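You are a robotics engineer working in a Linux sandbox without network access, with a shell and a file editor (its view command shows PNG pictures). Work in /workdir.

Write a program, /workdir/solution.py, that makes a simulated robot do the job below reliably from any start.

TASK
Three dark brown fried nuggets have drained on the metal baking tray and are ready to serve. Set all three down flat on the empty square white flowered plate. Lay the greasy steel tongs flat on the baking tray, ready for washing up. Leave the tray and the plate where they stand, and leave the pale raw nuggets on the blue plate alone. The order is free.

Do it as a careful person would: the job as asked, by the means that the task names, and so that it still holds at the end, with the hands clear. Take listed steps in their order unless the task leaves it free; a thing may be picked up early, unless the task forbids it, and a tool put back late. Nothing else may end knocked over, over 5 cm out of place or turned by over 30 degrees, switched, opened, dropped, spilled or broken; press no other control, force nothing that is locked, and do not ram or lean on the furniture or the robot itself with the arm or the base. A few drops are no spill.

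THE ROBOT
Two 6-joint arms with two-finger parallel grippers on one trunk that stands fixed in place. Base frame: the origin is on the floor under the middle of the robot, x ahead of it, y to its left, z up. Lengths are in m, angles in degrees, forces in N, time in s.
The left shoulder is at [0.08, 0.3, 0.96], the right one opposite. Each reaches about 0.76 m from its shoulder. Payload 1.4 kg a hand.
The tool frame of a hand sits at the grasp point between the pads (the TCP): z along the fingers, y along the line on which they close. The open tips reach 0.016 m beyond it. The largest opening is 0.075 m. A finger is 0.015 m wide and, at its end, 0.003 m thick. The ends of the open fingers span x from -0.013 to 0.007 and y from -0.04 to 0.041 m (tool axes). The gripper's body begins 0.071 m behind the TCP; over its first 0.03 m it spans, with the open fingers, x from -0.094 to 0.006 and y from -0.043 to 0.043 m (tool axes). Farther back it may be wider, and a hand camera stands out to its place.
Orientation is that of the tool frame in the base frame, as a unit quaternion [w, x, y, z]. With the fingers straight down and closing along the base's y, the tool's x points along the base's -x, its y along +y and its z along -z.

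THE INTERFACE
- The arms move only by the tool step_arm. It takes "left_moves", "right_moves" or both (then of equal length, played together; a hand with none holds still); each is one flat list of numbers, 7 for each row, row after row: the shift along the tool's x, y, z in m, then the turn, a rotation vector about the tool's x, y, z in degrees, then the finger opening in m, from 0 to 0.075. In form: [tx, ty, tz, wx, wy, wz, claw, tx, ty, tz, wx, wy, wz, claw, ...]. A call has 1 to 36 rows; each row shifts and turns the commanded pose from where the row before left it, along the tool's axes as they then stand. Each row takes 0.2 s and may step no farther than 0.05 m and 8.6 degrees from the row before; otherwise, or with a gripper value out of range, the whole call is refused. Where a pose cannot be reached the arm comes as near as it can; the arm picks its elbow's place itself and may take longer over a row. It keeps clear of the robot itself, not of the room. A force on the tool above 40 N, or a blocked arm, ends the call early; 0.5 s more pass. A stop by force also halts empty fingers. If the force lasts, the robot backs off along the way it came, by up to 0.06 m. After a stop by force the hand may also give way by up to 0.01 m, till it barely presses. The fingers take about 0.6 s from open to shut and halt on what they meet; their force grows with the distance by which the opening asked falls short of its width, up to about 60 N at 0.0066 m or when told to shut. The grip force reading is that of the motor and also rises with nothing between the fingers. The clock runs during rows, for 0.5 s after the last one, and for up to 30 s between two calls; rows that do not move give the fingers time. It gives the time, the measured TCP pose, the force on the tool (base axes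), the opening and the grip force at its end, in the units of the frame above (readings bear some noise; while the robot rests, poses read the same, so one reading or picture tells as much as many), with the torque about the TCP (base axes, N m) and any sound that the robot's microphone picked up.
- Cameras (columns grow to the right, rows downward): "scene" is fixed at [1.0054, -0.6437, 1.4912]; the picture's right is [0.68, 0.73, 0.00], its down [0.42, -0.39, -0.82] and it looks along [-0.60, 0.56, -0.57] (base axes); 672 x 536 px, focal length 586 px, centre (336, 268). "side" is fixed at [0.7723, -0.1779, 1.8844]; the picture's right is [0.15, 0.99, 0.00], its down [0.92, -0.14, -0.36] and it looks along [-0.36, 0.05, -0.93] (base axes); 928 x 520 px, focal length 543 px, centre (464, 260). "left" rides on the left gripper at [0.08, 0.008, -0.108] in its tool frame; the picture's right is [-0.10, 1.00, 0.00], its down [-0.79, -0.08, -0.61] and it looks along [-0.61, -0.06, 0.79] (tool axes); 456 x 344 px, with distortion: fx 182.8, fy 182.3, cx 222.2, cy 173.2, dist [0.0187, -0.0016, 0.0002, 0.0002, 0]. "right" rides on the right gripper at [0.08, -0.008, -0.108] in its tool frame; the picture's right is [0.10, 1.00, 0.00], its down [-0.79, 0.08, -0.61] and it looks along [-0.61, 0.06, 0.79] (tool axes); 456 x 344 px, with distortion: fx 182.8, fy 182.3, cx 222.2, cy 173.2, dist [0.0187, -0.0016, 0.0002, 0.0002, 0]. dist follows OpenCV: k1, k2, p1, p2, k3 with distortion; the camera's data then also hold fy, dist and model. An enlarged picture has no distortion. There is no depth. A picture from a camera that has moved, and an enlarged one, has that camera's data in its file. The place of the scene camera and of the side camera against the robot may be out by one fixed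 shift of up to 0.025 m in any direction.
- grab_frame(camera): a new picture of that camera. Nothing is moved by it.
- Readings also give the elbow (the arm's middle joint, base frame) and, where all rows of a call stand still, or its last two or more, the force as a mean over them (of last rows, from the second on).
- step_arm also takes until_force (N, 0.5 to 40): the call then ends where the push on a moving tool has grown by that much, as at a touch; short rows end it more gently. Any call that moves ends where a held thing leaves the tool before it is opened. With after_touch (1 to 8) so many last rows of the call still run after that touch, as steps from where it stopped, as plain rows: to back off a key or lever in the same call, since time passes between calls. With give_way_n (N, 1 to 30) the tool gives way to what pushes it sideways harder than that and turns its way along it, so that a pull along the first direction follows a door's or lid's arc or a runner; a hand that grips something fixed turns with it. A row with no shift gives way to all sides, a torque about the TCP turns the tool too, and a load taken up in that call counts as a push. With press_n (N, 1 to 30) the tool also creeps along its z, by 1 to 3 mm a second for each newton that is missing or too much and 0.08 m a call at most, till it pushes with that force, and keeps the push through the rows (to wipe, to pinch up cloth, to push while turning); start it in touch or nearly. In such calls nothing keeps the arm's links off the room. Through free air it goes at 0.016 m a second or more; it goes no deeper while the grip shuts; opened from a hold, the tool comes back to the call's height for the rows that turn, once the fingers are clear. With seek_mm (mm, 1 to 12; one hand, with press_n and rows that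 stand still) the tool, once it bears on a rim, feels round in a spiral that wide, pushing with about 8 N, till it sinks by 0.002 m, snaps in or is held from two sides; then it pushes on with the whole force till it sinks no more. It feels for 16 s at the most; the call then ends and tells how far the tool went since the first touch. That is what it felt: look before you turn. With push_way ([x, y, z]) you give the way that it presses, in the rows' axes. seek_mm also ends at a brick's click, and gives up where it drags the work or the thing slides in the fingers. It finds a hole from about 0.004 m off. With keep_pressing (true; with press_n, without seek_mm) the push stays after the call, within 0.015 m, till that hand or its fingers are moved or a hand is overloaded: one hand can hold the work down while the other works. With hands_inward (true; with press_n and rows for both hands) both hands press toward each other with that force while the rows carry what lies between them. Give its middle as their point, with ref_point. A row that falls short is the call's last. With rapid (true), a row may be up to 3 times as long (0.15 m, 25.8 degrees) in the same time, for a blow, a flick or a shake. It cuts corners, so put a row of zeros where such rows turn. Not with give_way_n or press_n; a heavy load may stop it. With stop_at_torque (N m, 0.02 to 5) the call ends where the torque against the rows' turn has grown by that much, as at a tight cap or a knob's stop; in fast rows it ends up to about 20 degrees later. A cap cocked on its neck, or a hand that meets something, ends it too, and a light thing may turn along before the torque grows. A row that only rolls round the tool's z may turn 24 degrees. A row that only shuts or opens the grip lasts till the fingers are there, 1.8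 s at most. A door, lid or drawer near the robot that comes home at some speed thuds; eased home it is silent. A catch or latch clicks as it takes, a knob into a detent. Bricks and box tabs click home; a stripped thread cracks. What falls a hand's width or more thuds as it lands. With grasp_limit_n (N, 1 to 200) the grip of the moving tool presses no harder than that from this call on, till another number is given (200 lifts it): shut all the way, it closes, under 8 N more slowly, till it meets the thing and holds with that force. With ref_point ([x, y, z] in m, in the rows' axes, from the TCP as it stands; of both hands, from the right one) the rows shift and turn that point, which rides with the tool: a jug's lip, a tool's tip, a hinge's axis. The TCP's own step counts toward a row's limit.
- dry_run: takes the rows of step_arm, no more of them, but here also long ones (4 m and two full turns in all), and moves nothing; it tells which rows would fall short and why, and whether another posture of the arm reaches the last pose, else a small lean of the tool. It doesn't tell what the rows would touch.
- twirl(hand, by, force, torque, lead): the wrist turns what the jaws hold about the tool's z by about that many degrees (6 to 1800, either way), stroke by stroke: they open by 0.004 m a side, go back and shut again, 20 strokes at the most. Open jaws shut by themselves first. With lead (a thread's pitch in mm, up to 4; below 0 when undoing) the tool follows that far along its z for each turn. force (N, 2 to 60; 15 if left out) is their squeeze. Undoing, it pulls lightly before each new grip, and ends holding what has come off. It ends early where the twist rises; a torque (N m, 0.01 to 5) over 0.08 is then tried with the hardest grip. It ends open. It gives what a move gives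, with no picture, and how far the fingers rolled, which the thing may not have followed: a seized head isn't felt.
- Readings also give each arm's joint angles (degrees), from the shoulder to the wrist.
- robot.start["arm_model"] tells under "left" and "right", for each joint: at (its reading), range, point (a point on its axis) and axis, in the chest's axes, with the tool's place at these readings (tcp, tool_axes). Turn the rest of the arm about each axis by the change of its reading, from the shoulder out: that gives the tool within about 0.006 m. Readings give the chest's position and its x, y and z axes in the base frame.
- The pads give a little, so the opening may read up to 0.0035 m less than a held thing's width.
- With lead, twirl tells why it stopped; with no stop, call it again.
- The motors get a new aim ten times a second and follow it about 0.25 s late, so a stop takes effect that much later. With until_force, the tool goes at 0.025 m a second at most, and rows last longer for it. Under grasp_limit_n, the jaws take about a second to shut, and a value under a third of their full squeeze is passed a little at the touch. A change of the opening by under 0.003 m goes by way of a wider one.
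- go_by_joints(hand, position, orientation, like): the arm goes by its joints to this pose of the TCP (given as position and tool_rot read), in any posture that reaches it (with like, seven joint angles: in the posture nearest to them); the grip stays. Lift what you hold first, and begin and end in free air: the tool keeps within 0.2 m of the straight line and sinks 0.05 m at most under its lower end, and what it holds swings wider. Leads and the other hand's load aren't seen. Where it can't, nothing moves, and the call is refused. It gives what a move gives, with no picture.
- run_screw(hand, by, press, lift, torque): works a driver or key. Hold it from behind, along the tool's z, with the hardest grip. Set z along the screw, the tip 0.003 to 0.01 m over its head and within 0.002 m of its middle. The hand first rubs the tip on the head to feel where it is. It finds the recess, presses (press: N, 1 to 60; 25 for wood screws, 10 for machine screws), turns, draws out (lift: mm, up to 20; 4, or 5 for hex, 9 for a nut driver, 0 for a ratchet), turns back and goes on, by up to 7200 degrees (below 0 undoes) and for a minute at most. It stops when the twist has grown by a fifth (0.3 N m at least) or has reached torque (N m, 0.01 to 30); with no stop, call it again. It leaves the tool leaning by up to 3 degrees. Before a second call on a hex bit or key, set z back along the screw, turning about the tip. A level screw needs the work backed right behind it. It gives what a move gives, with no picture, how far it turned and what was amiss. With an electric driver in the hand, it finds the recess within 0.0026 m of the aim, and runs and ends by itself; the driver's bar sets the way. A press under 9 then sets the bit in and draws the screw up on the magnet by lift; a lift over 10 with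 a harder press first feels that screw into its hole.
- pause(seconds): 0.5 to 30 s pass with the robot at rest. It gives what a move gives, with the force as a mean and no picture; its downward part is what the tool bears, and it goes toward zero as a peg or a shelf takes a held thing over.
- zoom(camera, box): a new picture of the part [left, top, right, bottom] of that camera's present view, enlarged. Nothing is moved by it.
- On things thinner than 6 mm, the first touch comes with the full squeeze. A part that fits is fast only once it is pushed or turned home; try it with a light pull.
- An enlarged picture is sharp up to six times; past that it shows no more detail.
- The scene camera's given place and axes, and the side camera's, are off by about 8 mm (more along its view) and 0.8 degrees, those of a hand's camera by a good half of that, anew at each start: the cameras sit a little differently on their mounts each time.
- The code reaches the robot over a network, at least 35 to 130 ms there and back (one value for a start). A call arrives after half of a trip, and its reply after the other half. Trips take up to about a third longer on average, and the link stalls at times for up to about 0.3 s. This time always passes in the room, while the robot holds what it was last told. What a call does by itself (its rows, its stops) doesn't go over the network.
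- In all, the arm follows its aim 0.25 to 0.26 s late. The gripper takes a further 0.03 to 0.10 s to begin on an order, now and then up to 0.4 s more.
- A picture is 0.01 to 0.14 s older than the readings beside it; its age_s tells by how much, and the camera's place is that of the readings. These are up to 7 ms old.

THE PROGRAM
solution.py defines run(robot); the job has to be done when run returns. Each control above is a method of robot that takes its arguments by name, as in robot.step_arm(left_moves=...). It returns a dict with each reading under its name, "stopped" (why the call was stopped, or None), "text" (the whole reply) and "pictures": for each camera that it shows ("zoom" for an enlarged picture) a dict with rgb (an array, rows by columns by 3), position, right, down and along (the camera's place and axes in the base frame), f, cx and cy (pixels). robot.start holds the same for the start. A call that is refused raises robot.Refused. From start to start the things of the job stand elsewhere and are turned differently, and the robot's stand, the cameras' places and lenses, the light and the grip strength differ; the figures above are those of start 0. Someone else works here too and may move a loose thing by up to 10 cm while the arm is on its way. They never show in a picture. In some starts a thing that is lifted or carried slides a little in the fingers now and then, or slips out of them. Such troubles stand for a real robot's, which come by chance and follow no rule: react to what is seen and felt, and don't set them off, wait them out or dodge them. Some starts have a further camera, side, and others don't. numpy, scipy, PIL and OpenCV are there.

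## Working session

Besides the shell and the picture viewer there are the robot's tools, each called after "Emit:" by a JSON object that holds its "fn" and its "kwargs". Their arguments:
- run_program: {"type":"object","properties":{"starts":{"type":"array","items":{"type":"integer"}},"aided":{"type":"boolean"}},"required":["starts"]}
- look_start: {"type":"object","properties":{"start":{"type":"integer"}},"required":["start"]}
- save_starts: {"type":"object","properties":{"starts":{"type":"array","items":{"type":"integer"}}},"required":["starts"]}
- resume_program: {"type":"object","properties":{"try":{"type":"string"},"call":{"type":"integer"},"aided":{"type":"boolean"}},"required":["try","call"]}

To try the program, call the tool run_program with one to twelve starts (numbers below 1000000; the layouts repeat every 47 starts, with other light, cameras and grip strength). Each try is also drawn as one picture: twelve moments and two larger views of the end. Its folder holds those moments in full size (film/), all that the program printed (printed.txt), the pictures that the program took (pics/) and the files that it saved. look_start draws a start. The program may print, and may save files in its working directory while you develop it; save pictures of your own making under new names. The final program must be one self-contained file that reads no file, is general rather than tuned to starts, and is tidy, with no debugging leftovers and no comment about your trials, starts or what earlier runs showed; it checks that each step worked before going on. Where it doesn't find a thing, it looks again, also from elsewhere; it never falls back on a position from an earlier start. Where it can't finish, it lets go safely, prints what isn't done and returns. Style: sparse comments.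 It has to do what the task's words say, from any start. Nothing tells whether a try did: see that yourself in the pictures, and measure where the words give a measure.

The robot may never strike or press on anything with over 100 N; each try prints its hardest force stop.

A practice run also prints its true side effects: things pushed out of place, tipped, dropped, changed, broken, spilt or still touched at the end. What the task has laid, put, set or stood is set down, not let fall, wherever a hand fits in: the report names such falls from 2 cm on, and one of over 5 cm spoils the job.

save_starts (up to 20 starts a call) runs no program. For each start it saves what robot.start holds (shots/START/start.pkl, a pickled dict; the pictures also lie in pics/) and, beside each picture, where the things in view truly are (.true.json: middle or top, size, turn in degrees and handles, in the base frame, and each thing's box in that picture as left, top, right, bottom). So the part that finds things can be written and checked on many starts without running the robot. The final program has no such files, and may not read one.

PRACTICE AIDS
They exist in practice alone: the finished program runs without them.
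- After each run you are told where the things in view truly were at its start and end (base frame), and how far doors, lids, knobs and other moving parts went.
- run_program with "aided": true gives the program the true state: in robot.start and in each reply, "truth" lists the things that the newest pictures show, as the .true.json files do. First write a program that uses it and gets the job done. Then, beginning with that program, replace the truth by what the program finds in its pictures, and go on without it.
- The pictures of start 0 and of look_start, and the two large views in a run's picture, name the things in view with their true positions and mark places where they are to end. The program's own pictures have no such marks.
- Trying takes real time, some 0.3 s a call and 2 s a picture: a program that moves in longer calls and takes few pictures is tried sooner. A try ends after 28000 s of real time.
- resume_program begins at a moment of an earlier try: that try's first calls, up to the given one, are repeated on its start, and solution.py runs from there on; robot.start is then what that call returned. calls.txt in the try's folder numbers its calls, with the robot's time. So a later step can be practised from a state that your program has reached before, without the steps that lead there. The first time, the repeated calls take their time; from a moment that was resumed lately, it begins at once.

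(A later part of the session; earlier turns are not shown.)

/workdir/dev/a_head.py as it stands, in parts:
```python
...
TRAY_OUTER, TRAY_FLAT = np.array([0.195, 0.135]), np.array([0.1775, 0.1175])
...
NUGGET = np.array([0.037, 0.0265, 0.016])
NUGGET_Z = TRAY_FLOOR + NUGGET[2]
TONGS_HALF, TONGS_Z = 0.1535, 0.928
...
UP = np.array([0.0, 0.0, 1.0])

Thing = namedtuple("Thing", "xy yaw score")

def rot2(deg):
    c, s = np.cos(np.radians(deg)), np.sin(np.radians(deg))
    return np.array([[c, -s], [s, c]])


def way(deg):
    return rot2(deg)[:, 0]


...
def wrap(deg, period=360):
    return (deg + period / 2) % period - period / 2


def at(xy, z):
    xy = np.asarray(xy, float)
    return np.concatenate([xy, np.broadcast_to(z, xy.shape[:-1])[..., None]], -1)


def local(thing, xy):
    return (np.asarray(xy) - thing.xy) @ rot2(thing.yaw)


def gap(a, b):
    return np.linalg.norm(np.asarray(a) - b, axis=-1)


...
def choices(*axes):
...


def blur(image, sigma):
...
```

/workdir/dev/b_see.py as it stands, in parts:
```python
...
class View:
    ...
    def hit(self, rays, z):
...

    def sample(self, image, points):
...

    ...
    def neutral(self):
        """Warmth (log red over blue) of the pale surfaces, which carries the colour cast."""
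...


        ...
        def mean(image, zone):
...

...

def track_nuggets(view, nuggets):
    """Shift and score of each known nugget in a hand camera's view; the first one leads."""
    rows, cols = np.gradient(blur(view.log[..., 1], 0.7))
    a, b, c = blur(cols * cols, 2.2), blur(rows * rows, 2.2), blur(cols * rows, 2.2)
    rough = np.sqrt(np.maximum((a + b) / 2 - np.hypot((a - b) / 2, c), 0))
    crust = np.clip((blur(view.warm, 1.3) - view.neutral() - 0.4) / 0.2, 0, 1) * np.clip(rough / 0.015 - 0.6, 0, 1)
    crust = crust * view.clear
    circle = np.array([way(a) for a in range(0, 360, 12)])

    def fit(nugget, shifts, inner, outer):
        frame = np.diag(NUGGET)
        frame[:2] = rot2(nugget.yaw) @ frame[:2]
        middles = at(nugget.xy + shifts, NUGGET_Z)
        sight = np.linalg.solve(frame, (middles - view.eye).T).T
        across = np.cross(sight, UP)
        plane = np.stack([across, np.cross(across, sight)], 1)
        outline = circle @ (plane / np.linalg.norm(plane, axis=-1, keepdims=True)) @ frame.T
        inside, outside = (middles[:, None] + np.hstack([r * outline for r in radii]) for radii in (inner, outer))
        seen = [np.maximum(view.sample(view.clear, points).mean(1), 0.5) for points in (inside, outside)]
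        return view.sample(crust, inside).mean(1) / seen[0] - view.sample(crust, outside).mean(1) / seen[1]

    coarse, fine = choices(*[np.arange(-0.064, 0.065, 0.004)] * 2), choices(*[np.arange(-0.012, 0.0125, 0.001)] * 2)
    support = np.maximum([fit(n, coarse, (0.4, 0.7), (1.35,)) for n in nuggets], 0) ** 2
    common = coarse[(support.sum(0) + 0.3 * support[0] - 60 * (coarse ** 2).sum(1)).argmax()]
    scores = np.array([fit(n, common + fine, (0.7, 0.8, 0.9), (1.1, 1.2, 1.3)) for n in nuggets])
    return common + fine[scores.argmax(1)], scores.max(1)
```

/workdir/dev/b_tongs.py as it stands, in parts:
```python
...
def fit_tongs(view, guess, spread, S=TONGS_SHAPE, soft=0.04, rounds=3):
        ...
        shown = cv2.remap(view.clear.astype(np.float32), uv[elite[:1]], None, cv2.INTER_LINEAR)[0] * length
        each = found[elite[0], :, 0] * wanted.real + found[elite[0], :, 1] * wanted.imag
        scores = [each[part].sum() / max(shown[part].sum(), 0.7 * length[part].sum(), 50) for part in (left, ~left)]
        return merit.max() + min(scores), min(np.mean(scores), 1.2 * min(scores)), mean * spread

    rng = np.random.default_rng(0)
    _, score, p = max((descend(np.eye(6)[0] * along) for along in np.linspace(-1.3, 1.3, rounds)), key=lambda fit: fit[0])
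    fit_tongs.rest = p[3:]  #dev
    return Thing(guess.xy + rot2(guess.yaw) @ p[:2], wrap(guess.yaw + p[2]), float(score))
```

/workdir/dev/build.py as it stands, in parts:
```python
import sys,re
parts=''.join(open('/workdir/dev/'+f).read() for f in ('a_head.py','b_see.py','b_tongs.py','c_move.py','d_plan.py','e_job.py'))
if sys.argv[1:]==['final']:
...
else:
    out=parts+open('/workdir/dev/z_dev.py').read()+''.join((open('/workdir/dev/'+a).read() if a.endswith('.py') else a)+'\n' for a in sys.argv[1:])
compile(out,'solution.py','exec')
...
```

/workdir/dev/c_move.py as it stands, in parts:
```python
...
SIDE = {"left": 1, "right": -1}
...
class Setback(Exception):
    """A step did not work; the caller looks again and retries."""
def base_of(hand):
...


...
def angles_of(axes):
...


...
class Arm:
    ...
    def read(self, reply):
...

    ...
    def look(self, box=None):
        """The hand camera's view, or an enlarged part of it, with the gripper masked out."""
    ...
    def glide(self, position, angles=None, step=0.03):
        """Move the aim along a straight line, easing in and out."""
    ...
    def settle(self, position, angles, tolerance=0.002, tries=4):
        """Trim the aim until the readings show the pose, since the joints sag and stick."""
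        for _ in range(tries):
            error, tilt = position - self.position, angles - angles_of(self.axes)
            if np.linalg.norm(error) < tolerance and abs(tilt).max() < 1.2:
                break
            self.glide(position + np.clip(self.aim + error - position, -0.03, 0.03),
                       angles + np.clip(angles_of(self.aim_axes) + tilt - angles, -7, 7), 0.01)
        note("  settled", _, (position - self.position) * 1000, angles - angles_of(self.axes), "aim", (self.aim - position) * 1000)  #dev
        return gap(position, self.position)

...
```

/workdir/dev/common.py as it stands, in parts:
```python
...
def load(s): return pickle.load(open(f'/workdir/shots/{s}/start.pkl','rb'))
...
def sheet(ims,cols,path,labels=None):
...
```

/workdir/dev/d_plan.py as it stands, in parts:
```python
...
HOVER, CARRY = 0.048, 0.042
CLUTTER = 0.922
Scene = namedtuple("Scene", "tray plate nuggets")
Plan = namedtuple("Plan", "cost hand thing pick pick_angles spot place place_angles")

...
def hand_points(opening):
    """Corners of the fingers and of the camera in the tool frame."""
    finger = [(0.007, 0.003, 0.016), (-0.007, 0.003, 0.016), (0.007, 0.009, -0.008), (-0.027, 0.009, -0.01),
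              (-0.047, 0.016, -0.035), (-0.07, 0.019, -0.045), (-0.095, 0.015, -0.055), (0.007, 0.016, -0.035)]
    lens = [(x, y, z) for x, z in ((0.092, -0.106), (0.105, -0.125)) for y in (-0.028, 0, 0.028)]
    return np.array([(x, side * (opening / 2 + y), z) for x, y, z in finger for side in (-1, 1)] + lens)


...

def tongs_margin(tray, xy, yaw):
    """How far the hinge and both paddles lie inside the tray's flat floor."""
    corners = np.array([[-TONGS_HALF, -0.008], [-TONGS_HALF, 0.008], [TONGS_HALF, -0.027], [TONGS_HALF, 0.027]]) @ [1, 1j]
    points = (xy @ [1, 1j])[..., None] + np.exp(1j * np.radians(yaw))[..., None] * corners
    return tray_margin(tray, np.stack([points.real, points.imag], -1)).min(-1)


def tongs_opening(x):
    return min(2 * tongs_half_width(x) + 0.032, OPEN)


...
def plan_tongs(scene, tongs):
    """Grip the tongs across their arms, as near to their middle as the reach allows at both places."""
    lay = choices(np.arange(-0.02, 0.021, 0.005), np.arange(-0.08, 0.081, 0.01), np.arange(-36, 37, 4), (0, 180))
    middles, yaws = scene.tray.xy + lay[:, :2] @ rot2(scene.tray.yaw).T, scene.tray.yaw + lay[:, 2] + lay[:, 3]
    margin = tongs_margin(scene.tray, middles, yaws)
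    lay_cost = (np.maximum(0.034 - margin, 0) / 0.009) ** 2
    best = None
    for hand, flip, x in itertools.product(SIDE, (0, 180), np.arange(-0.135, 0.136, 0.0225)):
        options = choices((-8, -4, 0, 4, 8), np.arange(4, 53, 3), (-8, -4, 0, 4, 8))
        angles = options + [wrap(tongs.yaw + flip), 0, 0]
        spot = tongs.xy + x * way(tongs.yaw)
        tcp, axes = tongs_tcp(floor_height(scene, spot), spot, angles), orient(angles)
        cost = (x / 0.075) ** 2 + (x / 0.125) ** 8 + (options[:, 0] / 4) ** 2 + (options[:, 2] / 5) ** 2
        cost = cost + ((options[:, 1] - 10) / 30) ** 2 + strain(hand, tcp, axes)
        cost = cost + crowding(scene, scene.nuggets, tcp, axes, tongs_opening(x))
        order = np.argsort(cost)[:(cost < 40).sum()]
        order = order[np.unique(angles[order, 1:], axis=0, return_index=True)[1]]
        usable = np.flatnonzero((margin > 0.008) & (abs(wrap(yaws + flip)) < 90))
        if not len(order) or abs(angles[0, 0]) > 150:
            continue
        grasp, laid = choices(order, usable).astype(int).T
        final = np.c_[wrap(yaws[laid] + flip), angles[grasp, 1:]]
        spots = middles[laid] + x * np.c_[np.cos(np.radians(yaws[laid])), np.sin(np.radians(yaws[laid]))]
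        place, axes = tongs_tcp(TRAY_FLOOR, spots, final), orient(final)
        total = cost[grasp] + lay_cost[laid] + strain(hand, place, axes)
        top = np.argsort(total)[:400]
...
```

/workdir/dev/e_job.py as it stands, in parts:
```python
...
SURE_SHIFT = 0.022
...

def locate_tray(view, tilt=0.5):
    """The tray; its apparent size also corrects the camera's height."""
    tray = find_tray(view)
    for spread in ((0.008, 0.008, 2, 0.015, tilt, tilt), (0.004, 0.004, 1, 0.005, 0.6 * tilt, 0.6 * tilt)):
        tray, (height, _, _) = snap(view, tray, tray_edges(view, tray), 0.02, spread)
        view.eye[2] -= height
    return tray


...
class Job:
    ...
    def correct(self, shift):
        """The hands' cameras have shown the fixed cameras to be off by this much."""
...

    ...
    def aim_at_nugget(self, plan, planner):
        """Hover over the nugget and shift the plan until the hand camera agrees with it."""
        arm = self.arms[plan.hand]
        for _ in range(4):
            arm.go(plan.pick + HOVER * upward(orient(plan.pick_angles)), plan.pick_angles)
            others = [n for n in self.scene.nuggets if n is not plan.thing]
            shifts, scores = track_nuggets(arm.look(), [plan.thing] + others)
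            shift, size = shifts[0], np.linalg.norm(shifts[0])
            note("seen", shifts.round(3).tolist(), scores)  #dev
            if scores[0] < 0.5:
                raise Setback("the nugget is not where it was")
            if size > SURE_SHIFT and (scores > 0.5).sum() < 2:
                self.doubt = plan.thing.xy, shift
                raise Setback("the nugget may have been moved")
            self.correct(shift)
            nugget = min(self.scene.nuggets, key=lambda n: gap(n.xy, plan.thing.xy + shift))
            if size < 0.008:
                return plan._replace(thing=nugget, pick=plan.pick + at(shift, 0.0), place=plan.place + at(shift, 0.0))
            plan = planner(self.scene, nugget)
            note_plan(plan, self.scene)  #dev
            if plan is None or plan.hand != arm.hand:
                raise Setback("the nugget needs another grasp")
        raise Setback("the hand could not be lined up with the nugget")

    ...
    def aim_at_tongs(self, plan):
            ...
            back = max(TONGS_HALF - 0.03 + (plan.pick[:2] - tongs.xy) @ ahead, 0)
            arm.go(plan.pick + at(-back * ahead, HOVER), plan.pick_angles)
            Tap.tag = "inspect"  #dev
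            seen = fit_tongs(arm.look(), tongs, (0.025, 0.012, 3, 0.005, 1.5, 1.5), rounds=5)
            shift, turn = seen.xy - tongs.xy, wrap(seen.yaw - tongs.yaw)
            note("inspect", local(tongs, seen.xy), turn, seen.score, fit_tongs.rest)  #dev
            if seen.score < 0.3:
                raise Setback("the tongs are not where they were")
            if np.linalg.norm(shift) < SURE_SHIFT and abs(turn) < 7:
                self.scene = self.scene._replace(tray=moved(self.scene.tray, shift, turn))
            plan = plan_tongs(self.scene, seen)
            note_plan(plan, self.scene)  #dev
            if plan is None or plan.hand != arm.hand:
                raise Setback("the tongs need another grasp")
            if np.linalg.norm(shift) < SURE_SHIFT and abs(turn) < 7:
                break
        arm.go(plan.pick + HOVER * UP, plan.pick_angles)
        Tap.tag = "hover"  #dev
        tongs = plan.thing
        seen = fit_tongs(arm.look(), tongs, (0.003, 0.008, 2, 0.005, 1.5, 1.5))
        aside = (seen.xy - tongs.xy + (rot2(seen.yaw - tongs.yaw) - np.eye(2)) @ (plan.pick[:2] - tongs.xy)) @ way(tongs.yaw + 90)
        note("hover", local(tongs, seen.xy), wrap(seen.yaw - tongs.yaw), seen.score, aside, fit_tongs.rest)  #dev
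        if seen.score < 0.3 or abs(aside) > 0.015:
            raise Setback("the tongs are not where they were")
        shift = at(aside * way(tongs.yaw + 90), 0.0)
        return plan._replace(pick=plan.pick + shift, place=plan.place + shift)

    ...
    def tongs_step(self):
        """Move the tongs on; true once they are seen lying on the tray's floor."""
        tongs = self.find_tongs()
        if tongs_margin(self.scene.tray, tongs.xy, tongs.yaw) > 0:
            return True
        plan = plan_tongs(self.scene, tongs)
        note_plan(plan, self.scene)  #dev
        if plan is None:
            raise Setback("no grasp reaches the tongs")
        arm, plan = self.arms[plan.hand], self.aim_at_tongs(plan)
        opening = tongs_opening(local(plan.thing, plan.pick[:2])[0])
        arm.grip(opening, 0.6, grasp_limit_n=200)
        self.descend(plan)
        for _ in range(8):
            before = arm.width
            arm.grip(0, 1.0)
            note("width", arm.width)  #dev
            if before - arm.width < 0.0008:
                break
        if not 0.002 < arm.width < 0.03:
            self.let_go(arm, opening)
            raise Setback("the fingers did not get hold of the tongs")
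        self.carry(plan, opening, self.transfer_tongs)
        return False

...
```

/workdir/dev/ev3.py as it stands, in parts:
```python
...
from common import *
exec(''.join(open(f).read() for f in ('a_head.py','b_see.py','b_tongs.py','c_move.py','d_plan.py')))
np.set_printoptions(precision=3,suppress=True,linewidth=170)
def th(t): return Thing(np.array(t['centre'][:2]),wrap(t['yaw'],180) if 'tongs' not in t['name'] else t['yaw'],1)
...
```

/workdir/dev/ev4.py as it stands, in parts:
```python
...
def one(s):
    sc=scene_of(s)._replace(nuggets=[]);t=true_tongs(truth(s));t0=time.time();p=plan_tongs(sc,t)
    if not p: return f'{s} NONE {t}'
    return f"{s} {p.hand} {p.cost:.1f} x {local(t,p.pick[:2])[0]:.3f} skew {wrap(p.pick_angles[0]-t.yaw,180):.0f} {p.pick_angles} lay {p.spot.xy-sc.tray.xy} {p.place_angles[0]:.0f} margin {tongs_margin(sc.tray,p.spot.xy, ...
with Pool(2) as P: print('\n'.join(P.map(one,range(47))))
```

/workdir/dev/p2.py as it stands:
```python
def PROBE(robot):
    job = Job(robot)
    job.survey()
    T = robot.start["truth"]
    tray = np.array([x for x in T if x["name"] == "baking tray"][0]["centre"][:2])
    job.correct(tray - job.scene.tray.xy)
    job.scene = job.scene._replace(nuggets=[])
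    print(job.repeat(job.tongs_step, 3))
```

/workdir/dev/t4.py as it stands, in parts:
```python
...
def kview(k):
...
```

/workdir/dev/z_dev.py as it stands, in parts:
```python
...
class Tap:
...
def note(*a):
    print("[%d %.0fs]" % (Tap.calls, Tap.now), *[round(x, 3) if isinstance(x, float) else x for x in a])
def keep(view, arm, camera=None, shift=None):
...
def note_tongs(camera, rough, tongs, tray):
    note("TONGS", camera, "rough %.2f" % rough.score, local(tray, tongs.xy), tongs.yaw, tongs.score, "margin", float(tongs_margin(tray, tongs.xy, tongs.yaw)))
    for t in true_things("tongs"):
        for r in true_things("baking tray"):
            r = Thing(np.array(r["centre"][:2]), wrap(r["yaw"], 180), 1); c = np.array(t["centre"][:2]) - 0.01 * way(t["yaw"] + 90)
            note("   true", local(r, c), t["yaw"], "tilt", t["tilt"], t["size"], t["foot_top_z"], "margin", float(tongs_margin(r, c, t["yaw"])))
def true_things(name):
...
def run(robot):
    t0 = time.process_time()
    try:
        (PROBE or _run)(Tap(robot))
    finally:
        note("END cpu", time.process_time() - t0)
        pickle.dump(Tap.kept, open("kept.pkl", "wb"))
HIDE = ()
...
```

View /workdir/runs/011_start2/film.png

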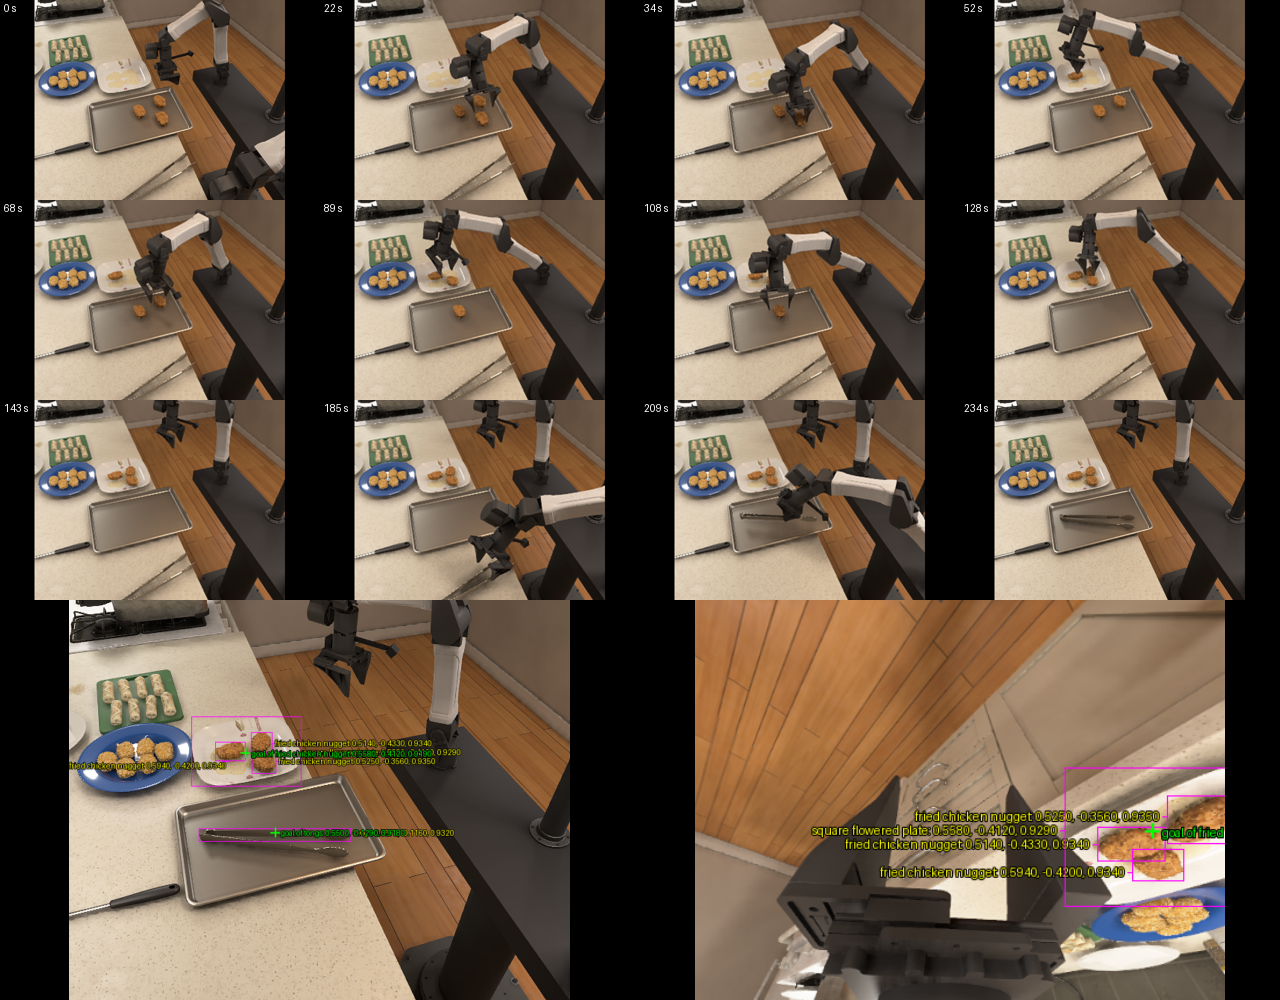

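```bash
cd /workdir; head -75 runs/011_start2/printed.txt | cut -c1-220
```

```text
[0 0s] lens left [-0.003  0.002  0.004] 0.5556816
[0 0s] lens right [ 0.001 -0.     0.001] 0.68526566
[7 11s] view [] side Thing(xy=array([ 0.542, -0.139]), yaw=-0.1541940465510798, score=0.6368800401687622)
[7 11s] SCENE tray [ 0.542 -0.139] -0.154 0.637 plate [ 0.545 -0.419] -0.149 0.745 offset [0.    0.    0.005]
[7 11s]    nuggets on plate frame [(array([-0.014,  0.26 ]), -84, 0.93), (array([-0.114,  0.231]), -82, 0.92), (array([-0.093,  0.328]), -88, 0.89)]
[7 11s]    true [(array([-0.115,  0.23 ]), 0.934, -90.0, 0), (array([-0.095,  0.33 ]), 0.933, -90.0, 0), (array([-0.015,  0.26 ]), 0.933, -90.0, 0)]
[7 11s] PLAN right 1.262 pick [ 0.452 -0.09   0.937] [92.092 36.     0.   ] skew 0 place [ 0.589 -0.452  0.938] [10. 36.  0.] grip at 0.0
[8 22s]   settled 0 [-0.697  2.039 -1.2  ] [0.752 0.419 0.6  ] aim [0. 0. 0.]
[9 22s] seen [[0.013, 0.028], [0.024, 0.04], [0.015, 0.028]] [0.781 0.55  0.881]
[9 22s] PLAN right 1.315 pick [ 0.465 -0.062  0.937] [92.092 36.     0.   ] skew 0 place [ 0.602 -0.424  0.938] [10. 36.  0.] grip at 0.0
[10 24s]   settled 0 [-0.697  0.439 -2.5  ] [ 0.062 -0.265  0.835] aim [0. 0. 0.]
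[11 24s] seen [[0.0, -0.002], [0.014, 0.014], [0.001, -0.002]] [0.8   0.86  0.401]
[12 26s]   settled 0 [ 0.303 -0.261  1.5  ] [-0.027  0.321 -0.765] aim [-0.697  0.439 -2.5  ]
[15 30s]   settled 1 [ 0.003 -0.561 -6.1  ] [-0.191 -0.423  0.581] aim [ -0.589  -0.845 -15.8  ]
[16 30s]   spy down true - read TCP [ -5.3 -16.4 -10.1] yaw -90.0 tilt 0 z [0.918, 0.948]
[17 34s] width 0.043
[18 36s]   settled 0 [ 0.803  0.539 -1.6  ] [-0.292 -0.178  0.011] aim [0. 0. 0.]
[19 36s]   spy up true - read TCP [ -1.5 -19.3  -9.6] yaw -94.0 tilt 2 z [0.955, 0.987]
[21 42s]   settled 1 [-0.537 -0.738 -0.6  ] [-0.053 -0.043 -0.109] aim [ 0.463 -1.538 -3.9  ]
[22 42s] plate [-0. -0.] 0.443 [-0. -0.] 0.442 0.745
[22 42s] width 0.042
[23 42s]   spy over true - read TCP [-14.1   7.2 -18.6] yaw -170.0 tilt 4 z [0.944, 0.98]
[26 47s]   settled 1 [ -4.937   0.362 -11.5  ] [ 0.172 -2.039  0.355] aim [ -7.448  -0.351 -30.   ]
[31 55s] view [] side Thing(xy=array([ 0.554, -0.113]), yaw=-0.10913571495938788, score=0.627981424331665)
[31 55s] SCENE tray [ 0.554 -0.113] -0.109 0.628 plate [ 0.558 -0.394] -1.04 0.733 offset [0.013 0.026 0.005]
[31 55s]    nuggets on plate frame [(array([-0.019,  0.262]), -84, 0.93), (array([-0.118,  0.23 ]), -81, 0.92), (array([ 0.036, -0.009]), 4, 0.9)]
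[31 55s]    true [(array([-0.116,  0.231]), 0.934, -90.0, 0), (array([ 0.036, -0.008]), 0.934, -178.0, 0), (array([-0.016,  0.261]), 0.933, -90.0, 0)]
[31 55s] PLAN right 0.413 pick [ 0.444 -0.162  0.939] [-72.678  16.      4.   ] skew 8 place [ 0.526 -0.35   0.94 ] [-60.  16.   4.] grip at 0.0
[33 64s]   settled 1 [ 0.433  0.38  -0.698] [0.04  0.285 0.117] aim [ 1.333  1.58  -3.198]
[34 64s] seen [[0.001, -0.009], [0.009, -0.008], [0.016, -0.014]] [0.989 0.832 0.894]
[34 64s] PLAN right 0.438 pick [ 0.445 -0.171  0.939] [-72.678  16.      4.   ] skew 8 place [ 0.527 -0.359  0.94 ] [-60.  16.   4.] grip at 0.0
[35 66s]   settled 0 [-0.167 -1.72  -1.298] [0.117 0.208 0.196] aim [0. 0. 0.]
[36 66s] seen [[0.001, -0.004], [0.01, -0.002], [0.016, -0.01]] [0.988 0.821 0.867]
[38 69s]   settled 1 [-0.532  0.296  1.202] [-0.002 -0.147  0.098] aim [-0.799 -2.624  2.304]
[41 73s]   settled 1 [-0.663  0.979  0.602] [ 0.09  -0.135  0.087] aim [ 0.744 -0.57  -3.19 ]
[42 73s]   spy down true - read TCP [-6.7 -3.9 -4.7] yaw -90.0 tilt 0 z [0.918, 0.95]
[43 77s] width 0.049
[44 78s]   settled 0 [1.237 0.579 1.002] [-0.223  0.179  0.083] aim [0. 0. 0.]
[45 78s]   spy up true - read TCP [-0.8 -3.3 -5.3] yaw -91.0 tilt 0 z [0.959, 0.991]
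[46 81s]   settled 0 [-0.894 -1.861  2.002] [ 0.288 -0.2    0.023] aim [0. 0. 0.]
[47 81s] plate [-0.001  0.001] 0.573 [-0.001  0.   ] 0.579 0.733
[47 81s] width 0.049
[48 81s]   spy over true - read TCP [-2.8  7.  -7.3] yaw -79.0 tilt 3 z [0.955, 0.991]
[50 84s]   settled 1 [ 1.406 -0.261 -2.598] [-0.087  0.241  0.208] aim [ 0.412 -2.222 -0.896]
[54 92s] view [] side Thing(xy=array([ 0.557, -0.126]), yaw=-0.19868439605650845, score=0.6290262937545776)
[54 92s] SCENE tray [ 0.557 -0.126] -0.199 0.629 plate [ 0.56  -0.407] -1.194 0.745 offset [0.015 0.013 0.006]
[54 92s]    nuggets on plate frame [(array([-0.019,  0.262]), -84, 0.93), (array([-0.032,  0.056]), -70, 0.91), (array([ 0.036, -0.009]), 4, 0.89)]
[54 92s]    true [(array([-0.032,  0.056]), 0.935, -78.0, 0), (array([ 0.037, -0.009]), 0.934, -178.0, 0), (array([-0.015,  0.261]), 0.933, -90.0, 0)]
[54 92s] PLAN right 1.337 pick [ 0.545 -0.145  0.942] [87.615 28.    -8.   ] skew -8 place [ 0.515 -0.439  0.943] [60. 28. -8.] grip at -0.0
[59 106s]   settled 3 [-2.33  -0.125 -7.207] [ 0.024 -0.365  1.183] aim [-3.921 -1.4    6.271]
[60 106s] seen [[0.006, 0.017], [-0.004, 0.0], [-0.004, 0.0]] [0.839 0.    0.   ]
[60 106s] PLAN right 1.574 pick [ 0.552 -0.128  0.939] [79.615 36.    -4.   ] skew -16 place [ 0.521 -0.422  0.94 ] [60. 36. -4.] grip at -0.0
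[62 109s]   settled 1 [-0.49  -1.278  2.002] [ 0.001  0.165 -0.098] aim [ 0.01  -0.278 -5.098]
[63 109s] seen [[0.001, -0.005], [-0.008, -0.016], [-0.008, -0.016]] [0.752 0.    0.   ]
[65 112s]   settled 1 [-1.115  0.27   0.502] [-0.135 -0.192 -0.078] aim [-0.495 -0.987  6.906]
[68 116s]   settled 1 [-0.389  0.717 -4.598] [ 0.068 -0.255  0.534] aim [ 1.213 -2.084 -3.288]
[69 116s]   spy down true - read TCP [-13.2 -16.1 -10.9] yaw -90.0 tilt 0 z [0.918, 0.948]
[70 121s] width 0.043
[71 122s]   settled 0 [ 0.211 -0.483 -0.998] [-0.118  0.002 -0.242] aim [0. 0. 0.]
[72 122s]   spy up true - read TCP [ -8.6 -22.3 -12.3] yaw -96.0 tilt 1 z [0.954, 0.986]
[73 126s]   settled 0 [ 1.243 -0.69   0.402] [ 0.011  0.425 -0.018] aim [0. 0. 0.]
[74 126s] plate [0.    0.001] 0.577 [0.001 0.   ] 0.587 0.745
[74 126s] width 0.043
[75 126s]   spy over true - read TCP [-7.9 -5.4 -9.9] yaw -116.0 tilt 2 z [0.956, 0.989]
[78 130s]   settled 1 [ 0.043 -0.39  -4.098] [ 0.423 -1.074  0.165] aim [ 1.23  -3.971 -9.494]
[83 141s] view [] side Thing(xy=array([ 0.563, -0.114]), yaw=-0.09506481843874368, score=0.6388228535652161)
[83 141s] SCENE tray [ 0.563 -0.114] -0.095 0.639 plate [ 0.569 -0.396] -0.046 0.738 offset [0.022 0.025 0.005]
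[83 141s]    nuggets on plate frame [(array([-0.031,  0.056]), -69, 0.92), (array([-0.042, -0.021]), 68, 0.92), (array([ 0.036, -0.01 ]), 5, 0.89)]
[83 141s]    true [(array([-0.033,  0.056]), 0.935, -78.0, 0), (array([ 0.036, -0.008]), 0.934, -177.0, 0), (array([-0.044, -0.021]), 0.934, -120.0, 0)]
[84 141s] view [] side Thing(xy=array([ 0.563, -0.114]), yaw=-0.07356871354587863, score=0.6313227415084839)
[85 141s] TONGS side rough 0.53 [0.013 0.302] -163.518 0.612 margin -0.236
[85 141s] PLAN left 2.334 pick [0.512 0.169 0.931] [16.482 43.     0.   ] skew 0 place [ 0.507 -0.087  0.935] [-24.074  43.      0.   ] grip at 0.067
[87 164s]   settled 1 [-1.826  0.643 -1.024] [ 0.069 -0.374  0.096] aim [ 3.474 -0.957 -0.424]
[88 164s] inspect [0.01  0.021] -0.111 0.533 [ 0.009  1.802 -0.615]
[88 164s] PLAN left 2.334 pick [0.509 0.146 0.931] [16.372 43.     0.   ] skew 0 place [ 0.507 -0.087  0.935] [-24.074  43.      0.   ] grip at 0.067
```

```bash
cd /workdir/dev; python3 - <<'E'
s=open('b_see.py').read()
a=s.index("def track_nuggets")
s=s[:a]+'''def track_nuggets(view, nuggets):
    """Shift and score of each known nugget in a hand camera's view, and the first one's height by its size."""
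    rows, cols = np.gradient(blur(view.log[..., 1], 0.7))
    a, b, c = blur(cols * cols, 2.2), blur(rows * rows, 2.2), blur(cols * rows, 2.2)
    rough = np.sqrt(np.maximum((a + b) / 2 - np.hypot((a - b) / 2, c), 0))
    crust = np.clip((blur(view.warm, 1.3) - view.neutral() - 0.4) / 0.2, 0, 1) * np.clip(rough / 0.015 - 0.6, 0, 1)
    crust = crust * view.clear
    circle = np.array([way(a) for a in range(0, 360, 9)])

    def fit(yaw, middles, inner, outer):
        frame = np.diag(NUGGET)
        frame[:2] = rot2(yaw) @ frame[:2]
        sight = np.linalg.solve(frame, (middles - view.eye).T).T
        across = np.cross(sight, UP)
        plane = np.stack([across, np.cross(across, sight)], 1)
        outline = circle @ (plane / np.linalg.norm(plane, axis=-1, keepdims=True)) @ frame.T
        inside, outside = (middles[:, None] + np.hstack([r * outline for r in radii]) for radii in (inner, outer))
        seen = [np.maximum(view.sample(view.clear, points).mean(1), 0.5) for points in (inside, outside)]
        return view.sample(crust, inside).mean(1) / seen[0] - view.sample(crust, outside).mean(1) / seen[1]

    coarse, fine = choices(*[np.arange(-0.064, 0.065, 0.004)] * 2), choices(*[np.arange(-0.012, 0.0125, 0.001)] * 2)
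    support = np.maximum([fit(n.yaw, at(n.xy + coarse, NUGGET_Z), (0.4, 0.7), (1.35,)) for n in nuggets], 0) ** 2
    common = coarse[(support.sum(0) + 0.3 * support[0] - 60 * (coarse ** 2).sum(1)).argmax()]
    scores = np.array([fit(n.yaw, at(n.xy + common + fine, NUGGET_Z), (0.7, 0.8, 0.9), (1.1, 1.2, 1.3)) for n in nuggets])
    shifts = common + fine[scores.argmax(1)]
    first = nuggets[0]
    options = choices(*[np.arange(-0.004, 0.0041, 0.001)] * 2, np.arange(-0.016, 0.031, 0.002))
    middles = at(view.hit(at(first.xy + shifts[0] + options[:, :2], NUGGET_Z) - view.eye, NUGGET_Z + options[:, 2:]), NUGGET_Z + options[:, 2])
    score = np.max([fit(first.yaw + d, middles, (0.82, 0.88, 0.94), (1.06, 1.12, 1.18)) for d in (-10, 0, 10)], 0)
    best = np.argsort(-score)[:10]
    return shifts, scores.max(1), middles[best].mean(0) - at(first.xy, NUGGET_Z)
'''
open('b_see.py','w').write(s)
E
cat > t8.py <<'E'
from t4 import *
for d in sorted(glob.glob('../runs/009_*')+glob.glob('../runs/011_*')):
  for k in pickle.load(open(f'{d}/kept.pkl','rb')):
    if k['tag'] not in('',):continue
    T=get(k['truth'],'fried chicken nugget');T.sort(key=lambda t:gap(t['centre'][:2],k['position'][:2]))
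    v=kview(k);N=[th(t) for t in T]
    sh,sc,p=track_nuggets(v,N);print(d[-10:],k['call'],k['tag'],'reach %.2f'%gap(k['position'][:2],base_of(k['hand'])),angles_of(k['axes']).round(),(sh[0]*1000).round(),(p*1000).round(),'%.2f'%sc[0],T[0]['size'])
E
python3 t8.py
```

```text
009_start0 6  reach 0.45 [93. 24. -4.] [2. 3.] [ 1.  4. -3.] 0.91 [0.07, 0.051, 0.03]
009_start0 9  reach 0.44 [93. 24. -4.] [2. 2.] [ 2.  2. -1.] 0.90 [0.07, 0.051, 0.03]
009_start0 26  reach 0.37 [-80.  12.   4.] [ 0. -1.] [ 2. -6. -8.] 0.88 [0.077, 0.051, 0.032]
009_start0 45  reach 0.47 [94. 24. -5.] [1. 5.] [-0. 11. -7.] 0.90 [0.072, 0.052, 0.03]
009_start1 9  reach 0.50 [97. 40. -8.] [-4. 15.] [-4. 16.  1.] 0.76 [0.077, 0.051, 0.032]
009_start1 12  reach 0.51 [98. 40. -4.] [-4. 13.] [-5. 13.  1.] 0.81 [0.077, 0.051, 0.032]
009_start1 35  reach 0.58 [ 84.  40. -12.] [-3.  6.] [-4. -1.  6.] 0.85 [0.07, 0.051, 0.03]
009_start1 62  reach 0.59 [ 81.  40. -20.] [-3.  8.] [-5.  2.  5.] 0.89 [0.072, 0.052, 0.03]
009_start1 83  reach 0.50 [87. 32. -8.] [ 0. 10.] [0. 4. 6.] 0.82 [0.072, 0.052, 0.03]
011_start2 9  reach 0.44 [91. 36. -1.] [ 6. 18.] [6. 6. 9.] 0.78 [0.07, 0.051, 0.03]
011_start2 11  reach 0.47 [92. 36. -1.] [ 6. 16.] [7. 8. 8.] 0.79 [0.07, 0.051, 0.03]
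011_start2 34  reach 0.40 [-73.  16.   4.] [5. 9.] [ 6.  8. -1.] 0.93 [0.077, 0.051, 0.032]
011_start2 36  reach 0.40 [-73.  16.   4.] [5. 6.] [6. 5. 0.] 0.93 [0.077, 0.051, 0.032]
011_start2 60  reach 0.51 [88. 28. -9.] [12. 20.] [11. 11.  9.] 0.83 [0.072, 0.052, 0.03]
011_start2 63  reach 0.52 [80. 36. -4.] [13. 18.] [11.  7. 10.] 0.74 [0.072, 0.052, 0.03]
```

```bash
cd /workdir/dev; cat > t9.py <<'E'
from t4 import *
K=pickle.load(open(f'../runs/011_start2/kept.pkl','rb'))
K=[k for k in K if k['call']>=85]
sheet([cv2.resize(k['pic']['rgb'],(456,344),interpolation=cv2.INTER_AREA) for k in K],4,'../view/a.png',[f"{k['call']} {k['tag']}" for k in K])
E
python3 t9.py
```

```text
(no output)
```

View /workdir/view/a.png

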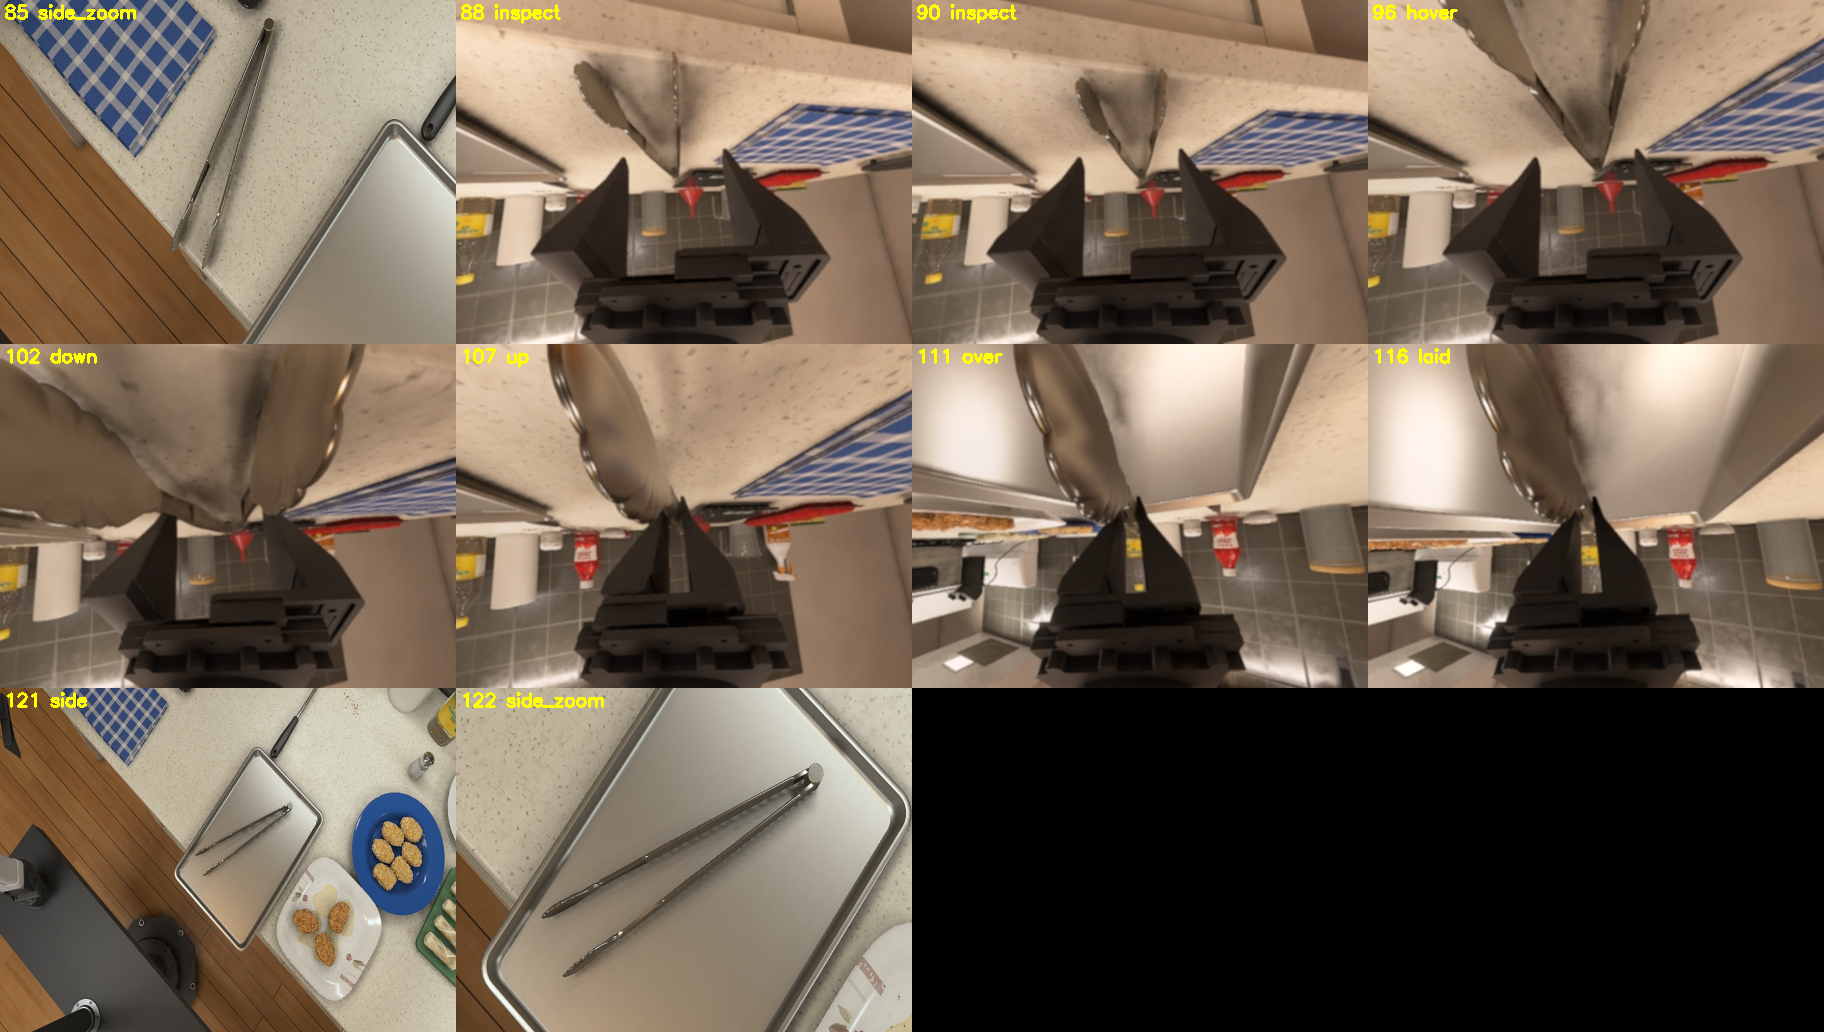

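```bash
cd /workdir/dev; python3 - <<'E'
s=open('a_head.py').read()
s=s.replace('Thing = namedtuple("Thing", "xy yaw score")','''# `lift` is how much higher than expected a thing seems to lie, as it does to a hand that hangs low.
Thing = namedtuple("Thing", "xy yaw score lift", defaults=(0.0,))''')
open('a_head.py','w').write(s)

s=open('b_see.py').read()
s=s.replace('''    """Shift and score of each known nugget in a hand camera's view, and the first one's height by its size."""''','''    """The first of the known nuggets as a hand camera shows it, and how many of them agree on the shift."""''')
a=s.index("    shifts = common + fine[scores.argmax(1)]")
s=s[:a]+'''    options = choices(*[np.arange(-0.004, 0.0041, 0.001)] * 2, np.arange(-0.008, 0.0141, 0.002))
    rays = at(nuggets[0].xy + common + fine[scores[0].argmax()] + options[:, :2], NUGGET_Z) - view.eye
    middles = at(view.hit(rays, NUGGET_Z + options[:, 2:]), NUGGET_Z + options[:, 2])
    tight = np.max([fit(nuggets[0].yaw + d, middles, (0.82, 0.88, 0.94), (1.06, 1.12, 1.18)) for d in (-10, 0, 10)], 0)
    best = middles[np.argsort(-tight)[:10]].mean(0)
    return Thing(best[:2], nuggets[0].yaw, scores[0].max(), best[2] - NUGGET_Z), (scores.max(1) > 0.5).sum()
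'''
open('b_see.py','w').write(s)

s=open('b_tongs.py').read()
s=s.replace("wrap(guess.yaw + p[2]), float(score))","wrap(guess.yaw + p[2]), float(score), np.clip(p[3], -0.006, 0.014))")
open('b_tongs.py','w').write(s)

s=open('c_move.py').read()
s=s.replace("self.glide(position + np.clip(self.aim + error - position, -0.03, 0.03),","self.glide(position + np.clip(self.aim + error - position, (-0.025, -0.025, -0.012), 0.03),")
open('c_move.py','w').write(s)

s=open('d_plan.py').read()
a=s.index("def tongs_margin");b=s.index("def tongs_opening")
s=s[:a]+'''def tongs_margins(tray, xy, yaw):
    """How far the tongs lie inside each of the four sides of the tray's flat floor."""
    corners = np.array([[-TONGS_HALF, -0.008], [-TONGS_HALF, 0.008], [TONGS_HALF, -0.027], [TONGS_HALF, 0.027]]) @ [1, 1j]
    points = (xy @ [1, 1j])[..., None] + np.exp(1j * np.radians(yaw))[..., None] * corners
    points = local(tray, np.stack([points.real, points.imag], -1))
    return np.concatenate([TRAY_FLAT - points.max(-2), TRAY_FLAT + points.min(-2)], -1)


'''+s[b:]
s=s.replace('''    margin = tongs_margin(scene.tray, middles, yaws)
    lay_cost = (np.maximum(0.034 - margin, 0) / 0.009) ** 2
''','''    margins = tongs_margins(scene.tray, middles, yaws)
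    lay_cost = 12 * np.exp(-margins / 0.012).sum(1)
    lay_cost -= lay_cost.min()
''')
s=s.replace("for hand, flip, x in itertools.product(SIDE, (0, 180), np.arange(-0.135, 0.136, 0.0225)):","for x, hand, flip in itertools.product(sorted(np.arange(-0.135, 0.136, 0.0225), key=abs), SIDE, (0, 180)):")
s=s.replace('''        order = np.argsort(cost)[:(cost < 40).sum()]
''','''        lens = tcp + axes @ LENS[0]
        over_tongs = abs(local(tongs, lens[:, :2])[:, 0]) < TONGS_HALF + 0.015
        cost = cost + over_tongs * (np.maximum(TONGS_Z + 0.028 - lens[:, 2], 0) / 0.004) ** 2
        order = np.argsort(cost)[:(cost < (best.cost if best else 40)).sum()]
''')
s=s.replace("(margin > 0.008) &","(margins.min(1) > 0.008) &")
s=s.replace('''    lens = [(x, y, z) for x, z in ((0.092, -0.106), (0.105, -0.125)) for y in (-0.028, 0, 0.028)]
''','').replace("for side in (-1, 1)] + lens)","for side in (-1, 1)] + LENS)")
s=s.replace("CLUTTER = 0.922\n","CLUTTER = 0.922\nLENS = [(x, y, z) for x, z in ((0.092, -0.106), (0.105, -0.125)) for y in (0, -0.028, 0.028)]\n")
open('d_plan.py','w').write(s)

s=open('e_job.py').read()
s=s.replace('''def locate_tray(''','''def nudged(plan, shift, lift):
    """The plan shifted, and raised by as much as the hand hangs low, which grows with its reach."""
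    farther = gap(plan.place[:2], base_of(plan.hand)) - gap(plan.pick[:2], base_of(plan.hand))
    return plan._replace(pick=plan.pick + at(shift, 0.8 * lift), place=plan.place + at(shift, 0.8 * lift + 0.04 * farther))


def locate_tray(''')
a=s.index("            shifts, scores = track_nuggets");b=s.index("            plan = planner(self.scene, nugget)")
s=s[:a]+'''            seen, agreeing = track_nuggets(arm.look(), [plan.thing] + others)
            shift, size = seen.xy - plan.thing.xy, gap(seen.xy, plan.thing.xy)
            note("seen", shift, seen.score, "lift", seen.lift, agreeing)  #dev
            if seen.score < 0.5:
                raise Setback("the nugget is not where it was")
            if size > SURE_SHIFT and agreeing < 2:
                self.doubt = plan.thing.xy, shift
                raise Setback("the nugget may have been moved")
            self.correct(shift)
            nugget = min(self.scene.nuggets, key=lambda n: gap(n.xy, seen.xy))
            if size < 0.008:
                return nudged(plan, shift, seen.lift)
'''+s[b:]
s=s.replace('''            if np.linalg.norm(shift) < SURE_SHIFT and abs(turn) < 7:
                self.scene''','''            slight = np.linalg.norm(shift) < 0.03 and abs(turn) < 7
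            if slight:
                self.scene''').replace('''            if np.linalg.norm(shift) < SURE_SHIFT and abs(turn) < 7:
                break''','''            if slight:
                break''')
s=s.replace('''        shift = at(aside * way(tongs.yaw + 90), 0.0)
        return plan._replace(pick=plan.pick + shift, place=plan.place + shift)''','''        return nudged(plan, aside * way(tongs.yaw + 90), (tongs.lift + seen.lift) / 2)''')
s=s.replace("tongs_margin(self.scene.tray, tongs.xy, tongs.yaw) > 0","tongs_margins(self.scene.tray, tongs.xy, tongs.yaw).min() > 0")
open('e_job.py','w').write(s)

s=open('z_dev.py').read()
s=s.replace("float(tongs_margin(tray, tongs.xy, tongs.yaw))","tongs_margins(tray, tongs.xy, tongs.yaw)").replace("float(tongs_margin(r, c, t[\"yaw\"]))","tongs_margins(r, c, t[\"yaw\"])")
s=s.replace('''    print("[%d %.0fs]" % (Tap.calls, Tap.now), *[round(x, 3) if isinstance(x, float) else x for x in a])''','''    LOG.append(" ".join(str(x) for x in ["[%d %.0fs]" % (Tap.calls, Tap.now)] + [round(float(x), 3) if isinstance(x, (float, np.floating)) else x for x in a]))
LOG = []
import builtins
def print(*a):
    note("PRINT", *a); builtins.print(*a)''')
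s=s.replace('''        pickle.dump(Tap.kept''','''        open("log.txt", "w").write("\\n".join(LOG) + "\\n")
        pickle.dump(Tap.kept''')
open('z_dev.py','w').write(s)
s=open('ev4.py').read().replace("tongs_margin(sc.tray,p.spot.xy,p.spot.yaw):.3f","tongs_margins(sc.tray,p.spot.xy,p.spot.yaw)")
open('ev4.py','w').write(s)
E
python3 ev4.py | awk 'NR%4==1 || /^(38|40|42|7) /'; python3 build.py SPY=True; (python3 ev2.py > ev2.out 2>&1 &)
```

```text
0 left 3.0 x -0.068 skew 0 [23. 43. -4.] lay [-0.005  0.01 ] -24 margin [0.031 0.038 0.029 0.04 ] 1.6s
4 left 1.9 x -0.068 skew 0 [-24.  40.   0.] lay [-0.005  0.01 ] -24 margin [0.031 0.038 0.029 0.04 ] 2.8s
7 left 7.5 x -0.113 skew -4 [ 3. 49.  0.] lay [-0.005  0.01 ] -24 margin [0.031 0.038 0.029 0.04 ] 1.1s
8 left 1.9 x -0.068 skew 0 [ 7. 40.  0.] lay [-0.005  0.01 ] -24 margin [0.031 0.038 0.029 0.04 ] 2.9s
12 left 2.3 x -0.068 skew 0 [ 1. 43.  0.] lay [-0.005  0.01 ] -24 margin [0.031 0.038 0.029 0.04 ] 1.2s
16 left 1.0 x -0.045 skew 0 [ 4. 34.  0.] lay [-0.005  0.01 ] -24 margin [0.031 0.038 0.029 0.04 ] 1.4s
20 left 1.9 x -0.068 skew 0 [ 8. 40.  0.] lay [-0.005  0.01 ] -24 margin [0.031 0.038 0.029 0.04 ] 2.1s
24 left 1.4 x -0.045 skew 0 [26. 40.  0.] lay [-0.005  0.01 ] -24 margin [0.031 0.038 0.029 0.04 ] 2.0s
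28 left 1.3 x 0.045 skew 0 [ 7. 37.  0.] lay [ 0.   -0.01] -24 margin [0.034 0.04  0.026 0.038] 2.2s
32 left 5.5 x 0.112 skew 0 [-12.  46.   0.] lay [-0.005 -0.   ] -24 margin [0.039 0.03  0.021 0.048] 3.6s
36 left 1.1 x -0.045 skew 0 [-5. 34.  0.] lay [-0.005  0.01 ] -24 margin [0.031 0.038 0.029 0.04 ] 1.4s
38 left 24.5 x -0.135 skew -4 [20. 52. -8.] lay [-0.005  0.01 ] -24 margin [0.031 0.038 0.029 0.04 ] 1.1s
40 left 19.5 x 0.135 skew -4 [ 1. 52. -4.] lay [ 0.005 -0.01 ] -24 margin [0.029 0.04  0.031 0.038] 1.0s
42 left 16.9 x -0.135 skew 0 [-7. 52.  0.] lay [-0.005  0.01 ] -24 margin [0.031 0.038 0.029 0.04 ] 1.2s
44 left 1.4 x -0.045 skew 0 [-8. 40.  0.] lay [-0.005  0.01 ] -24 margin [0.031 0.038 0.029 0.04 ] 1.4s
1229 lines
```

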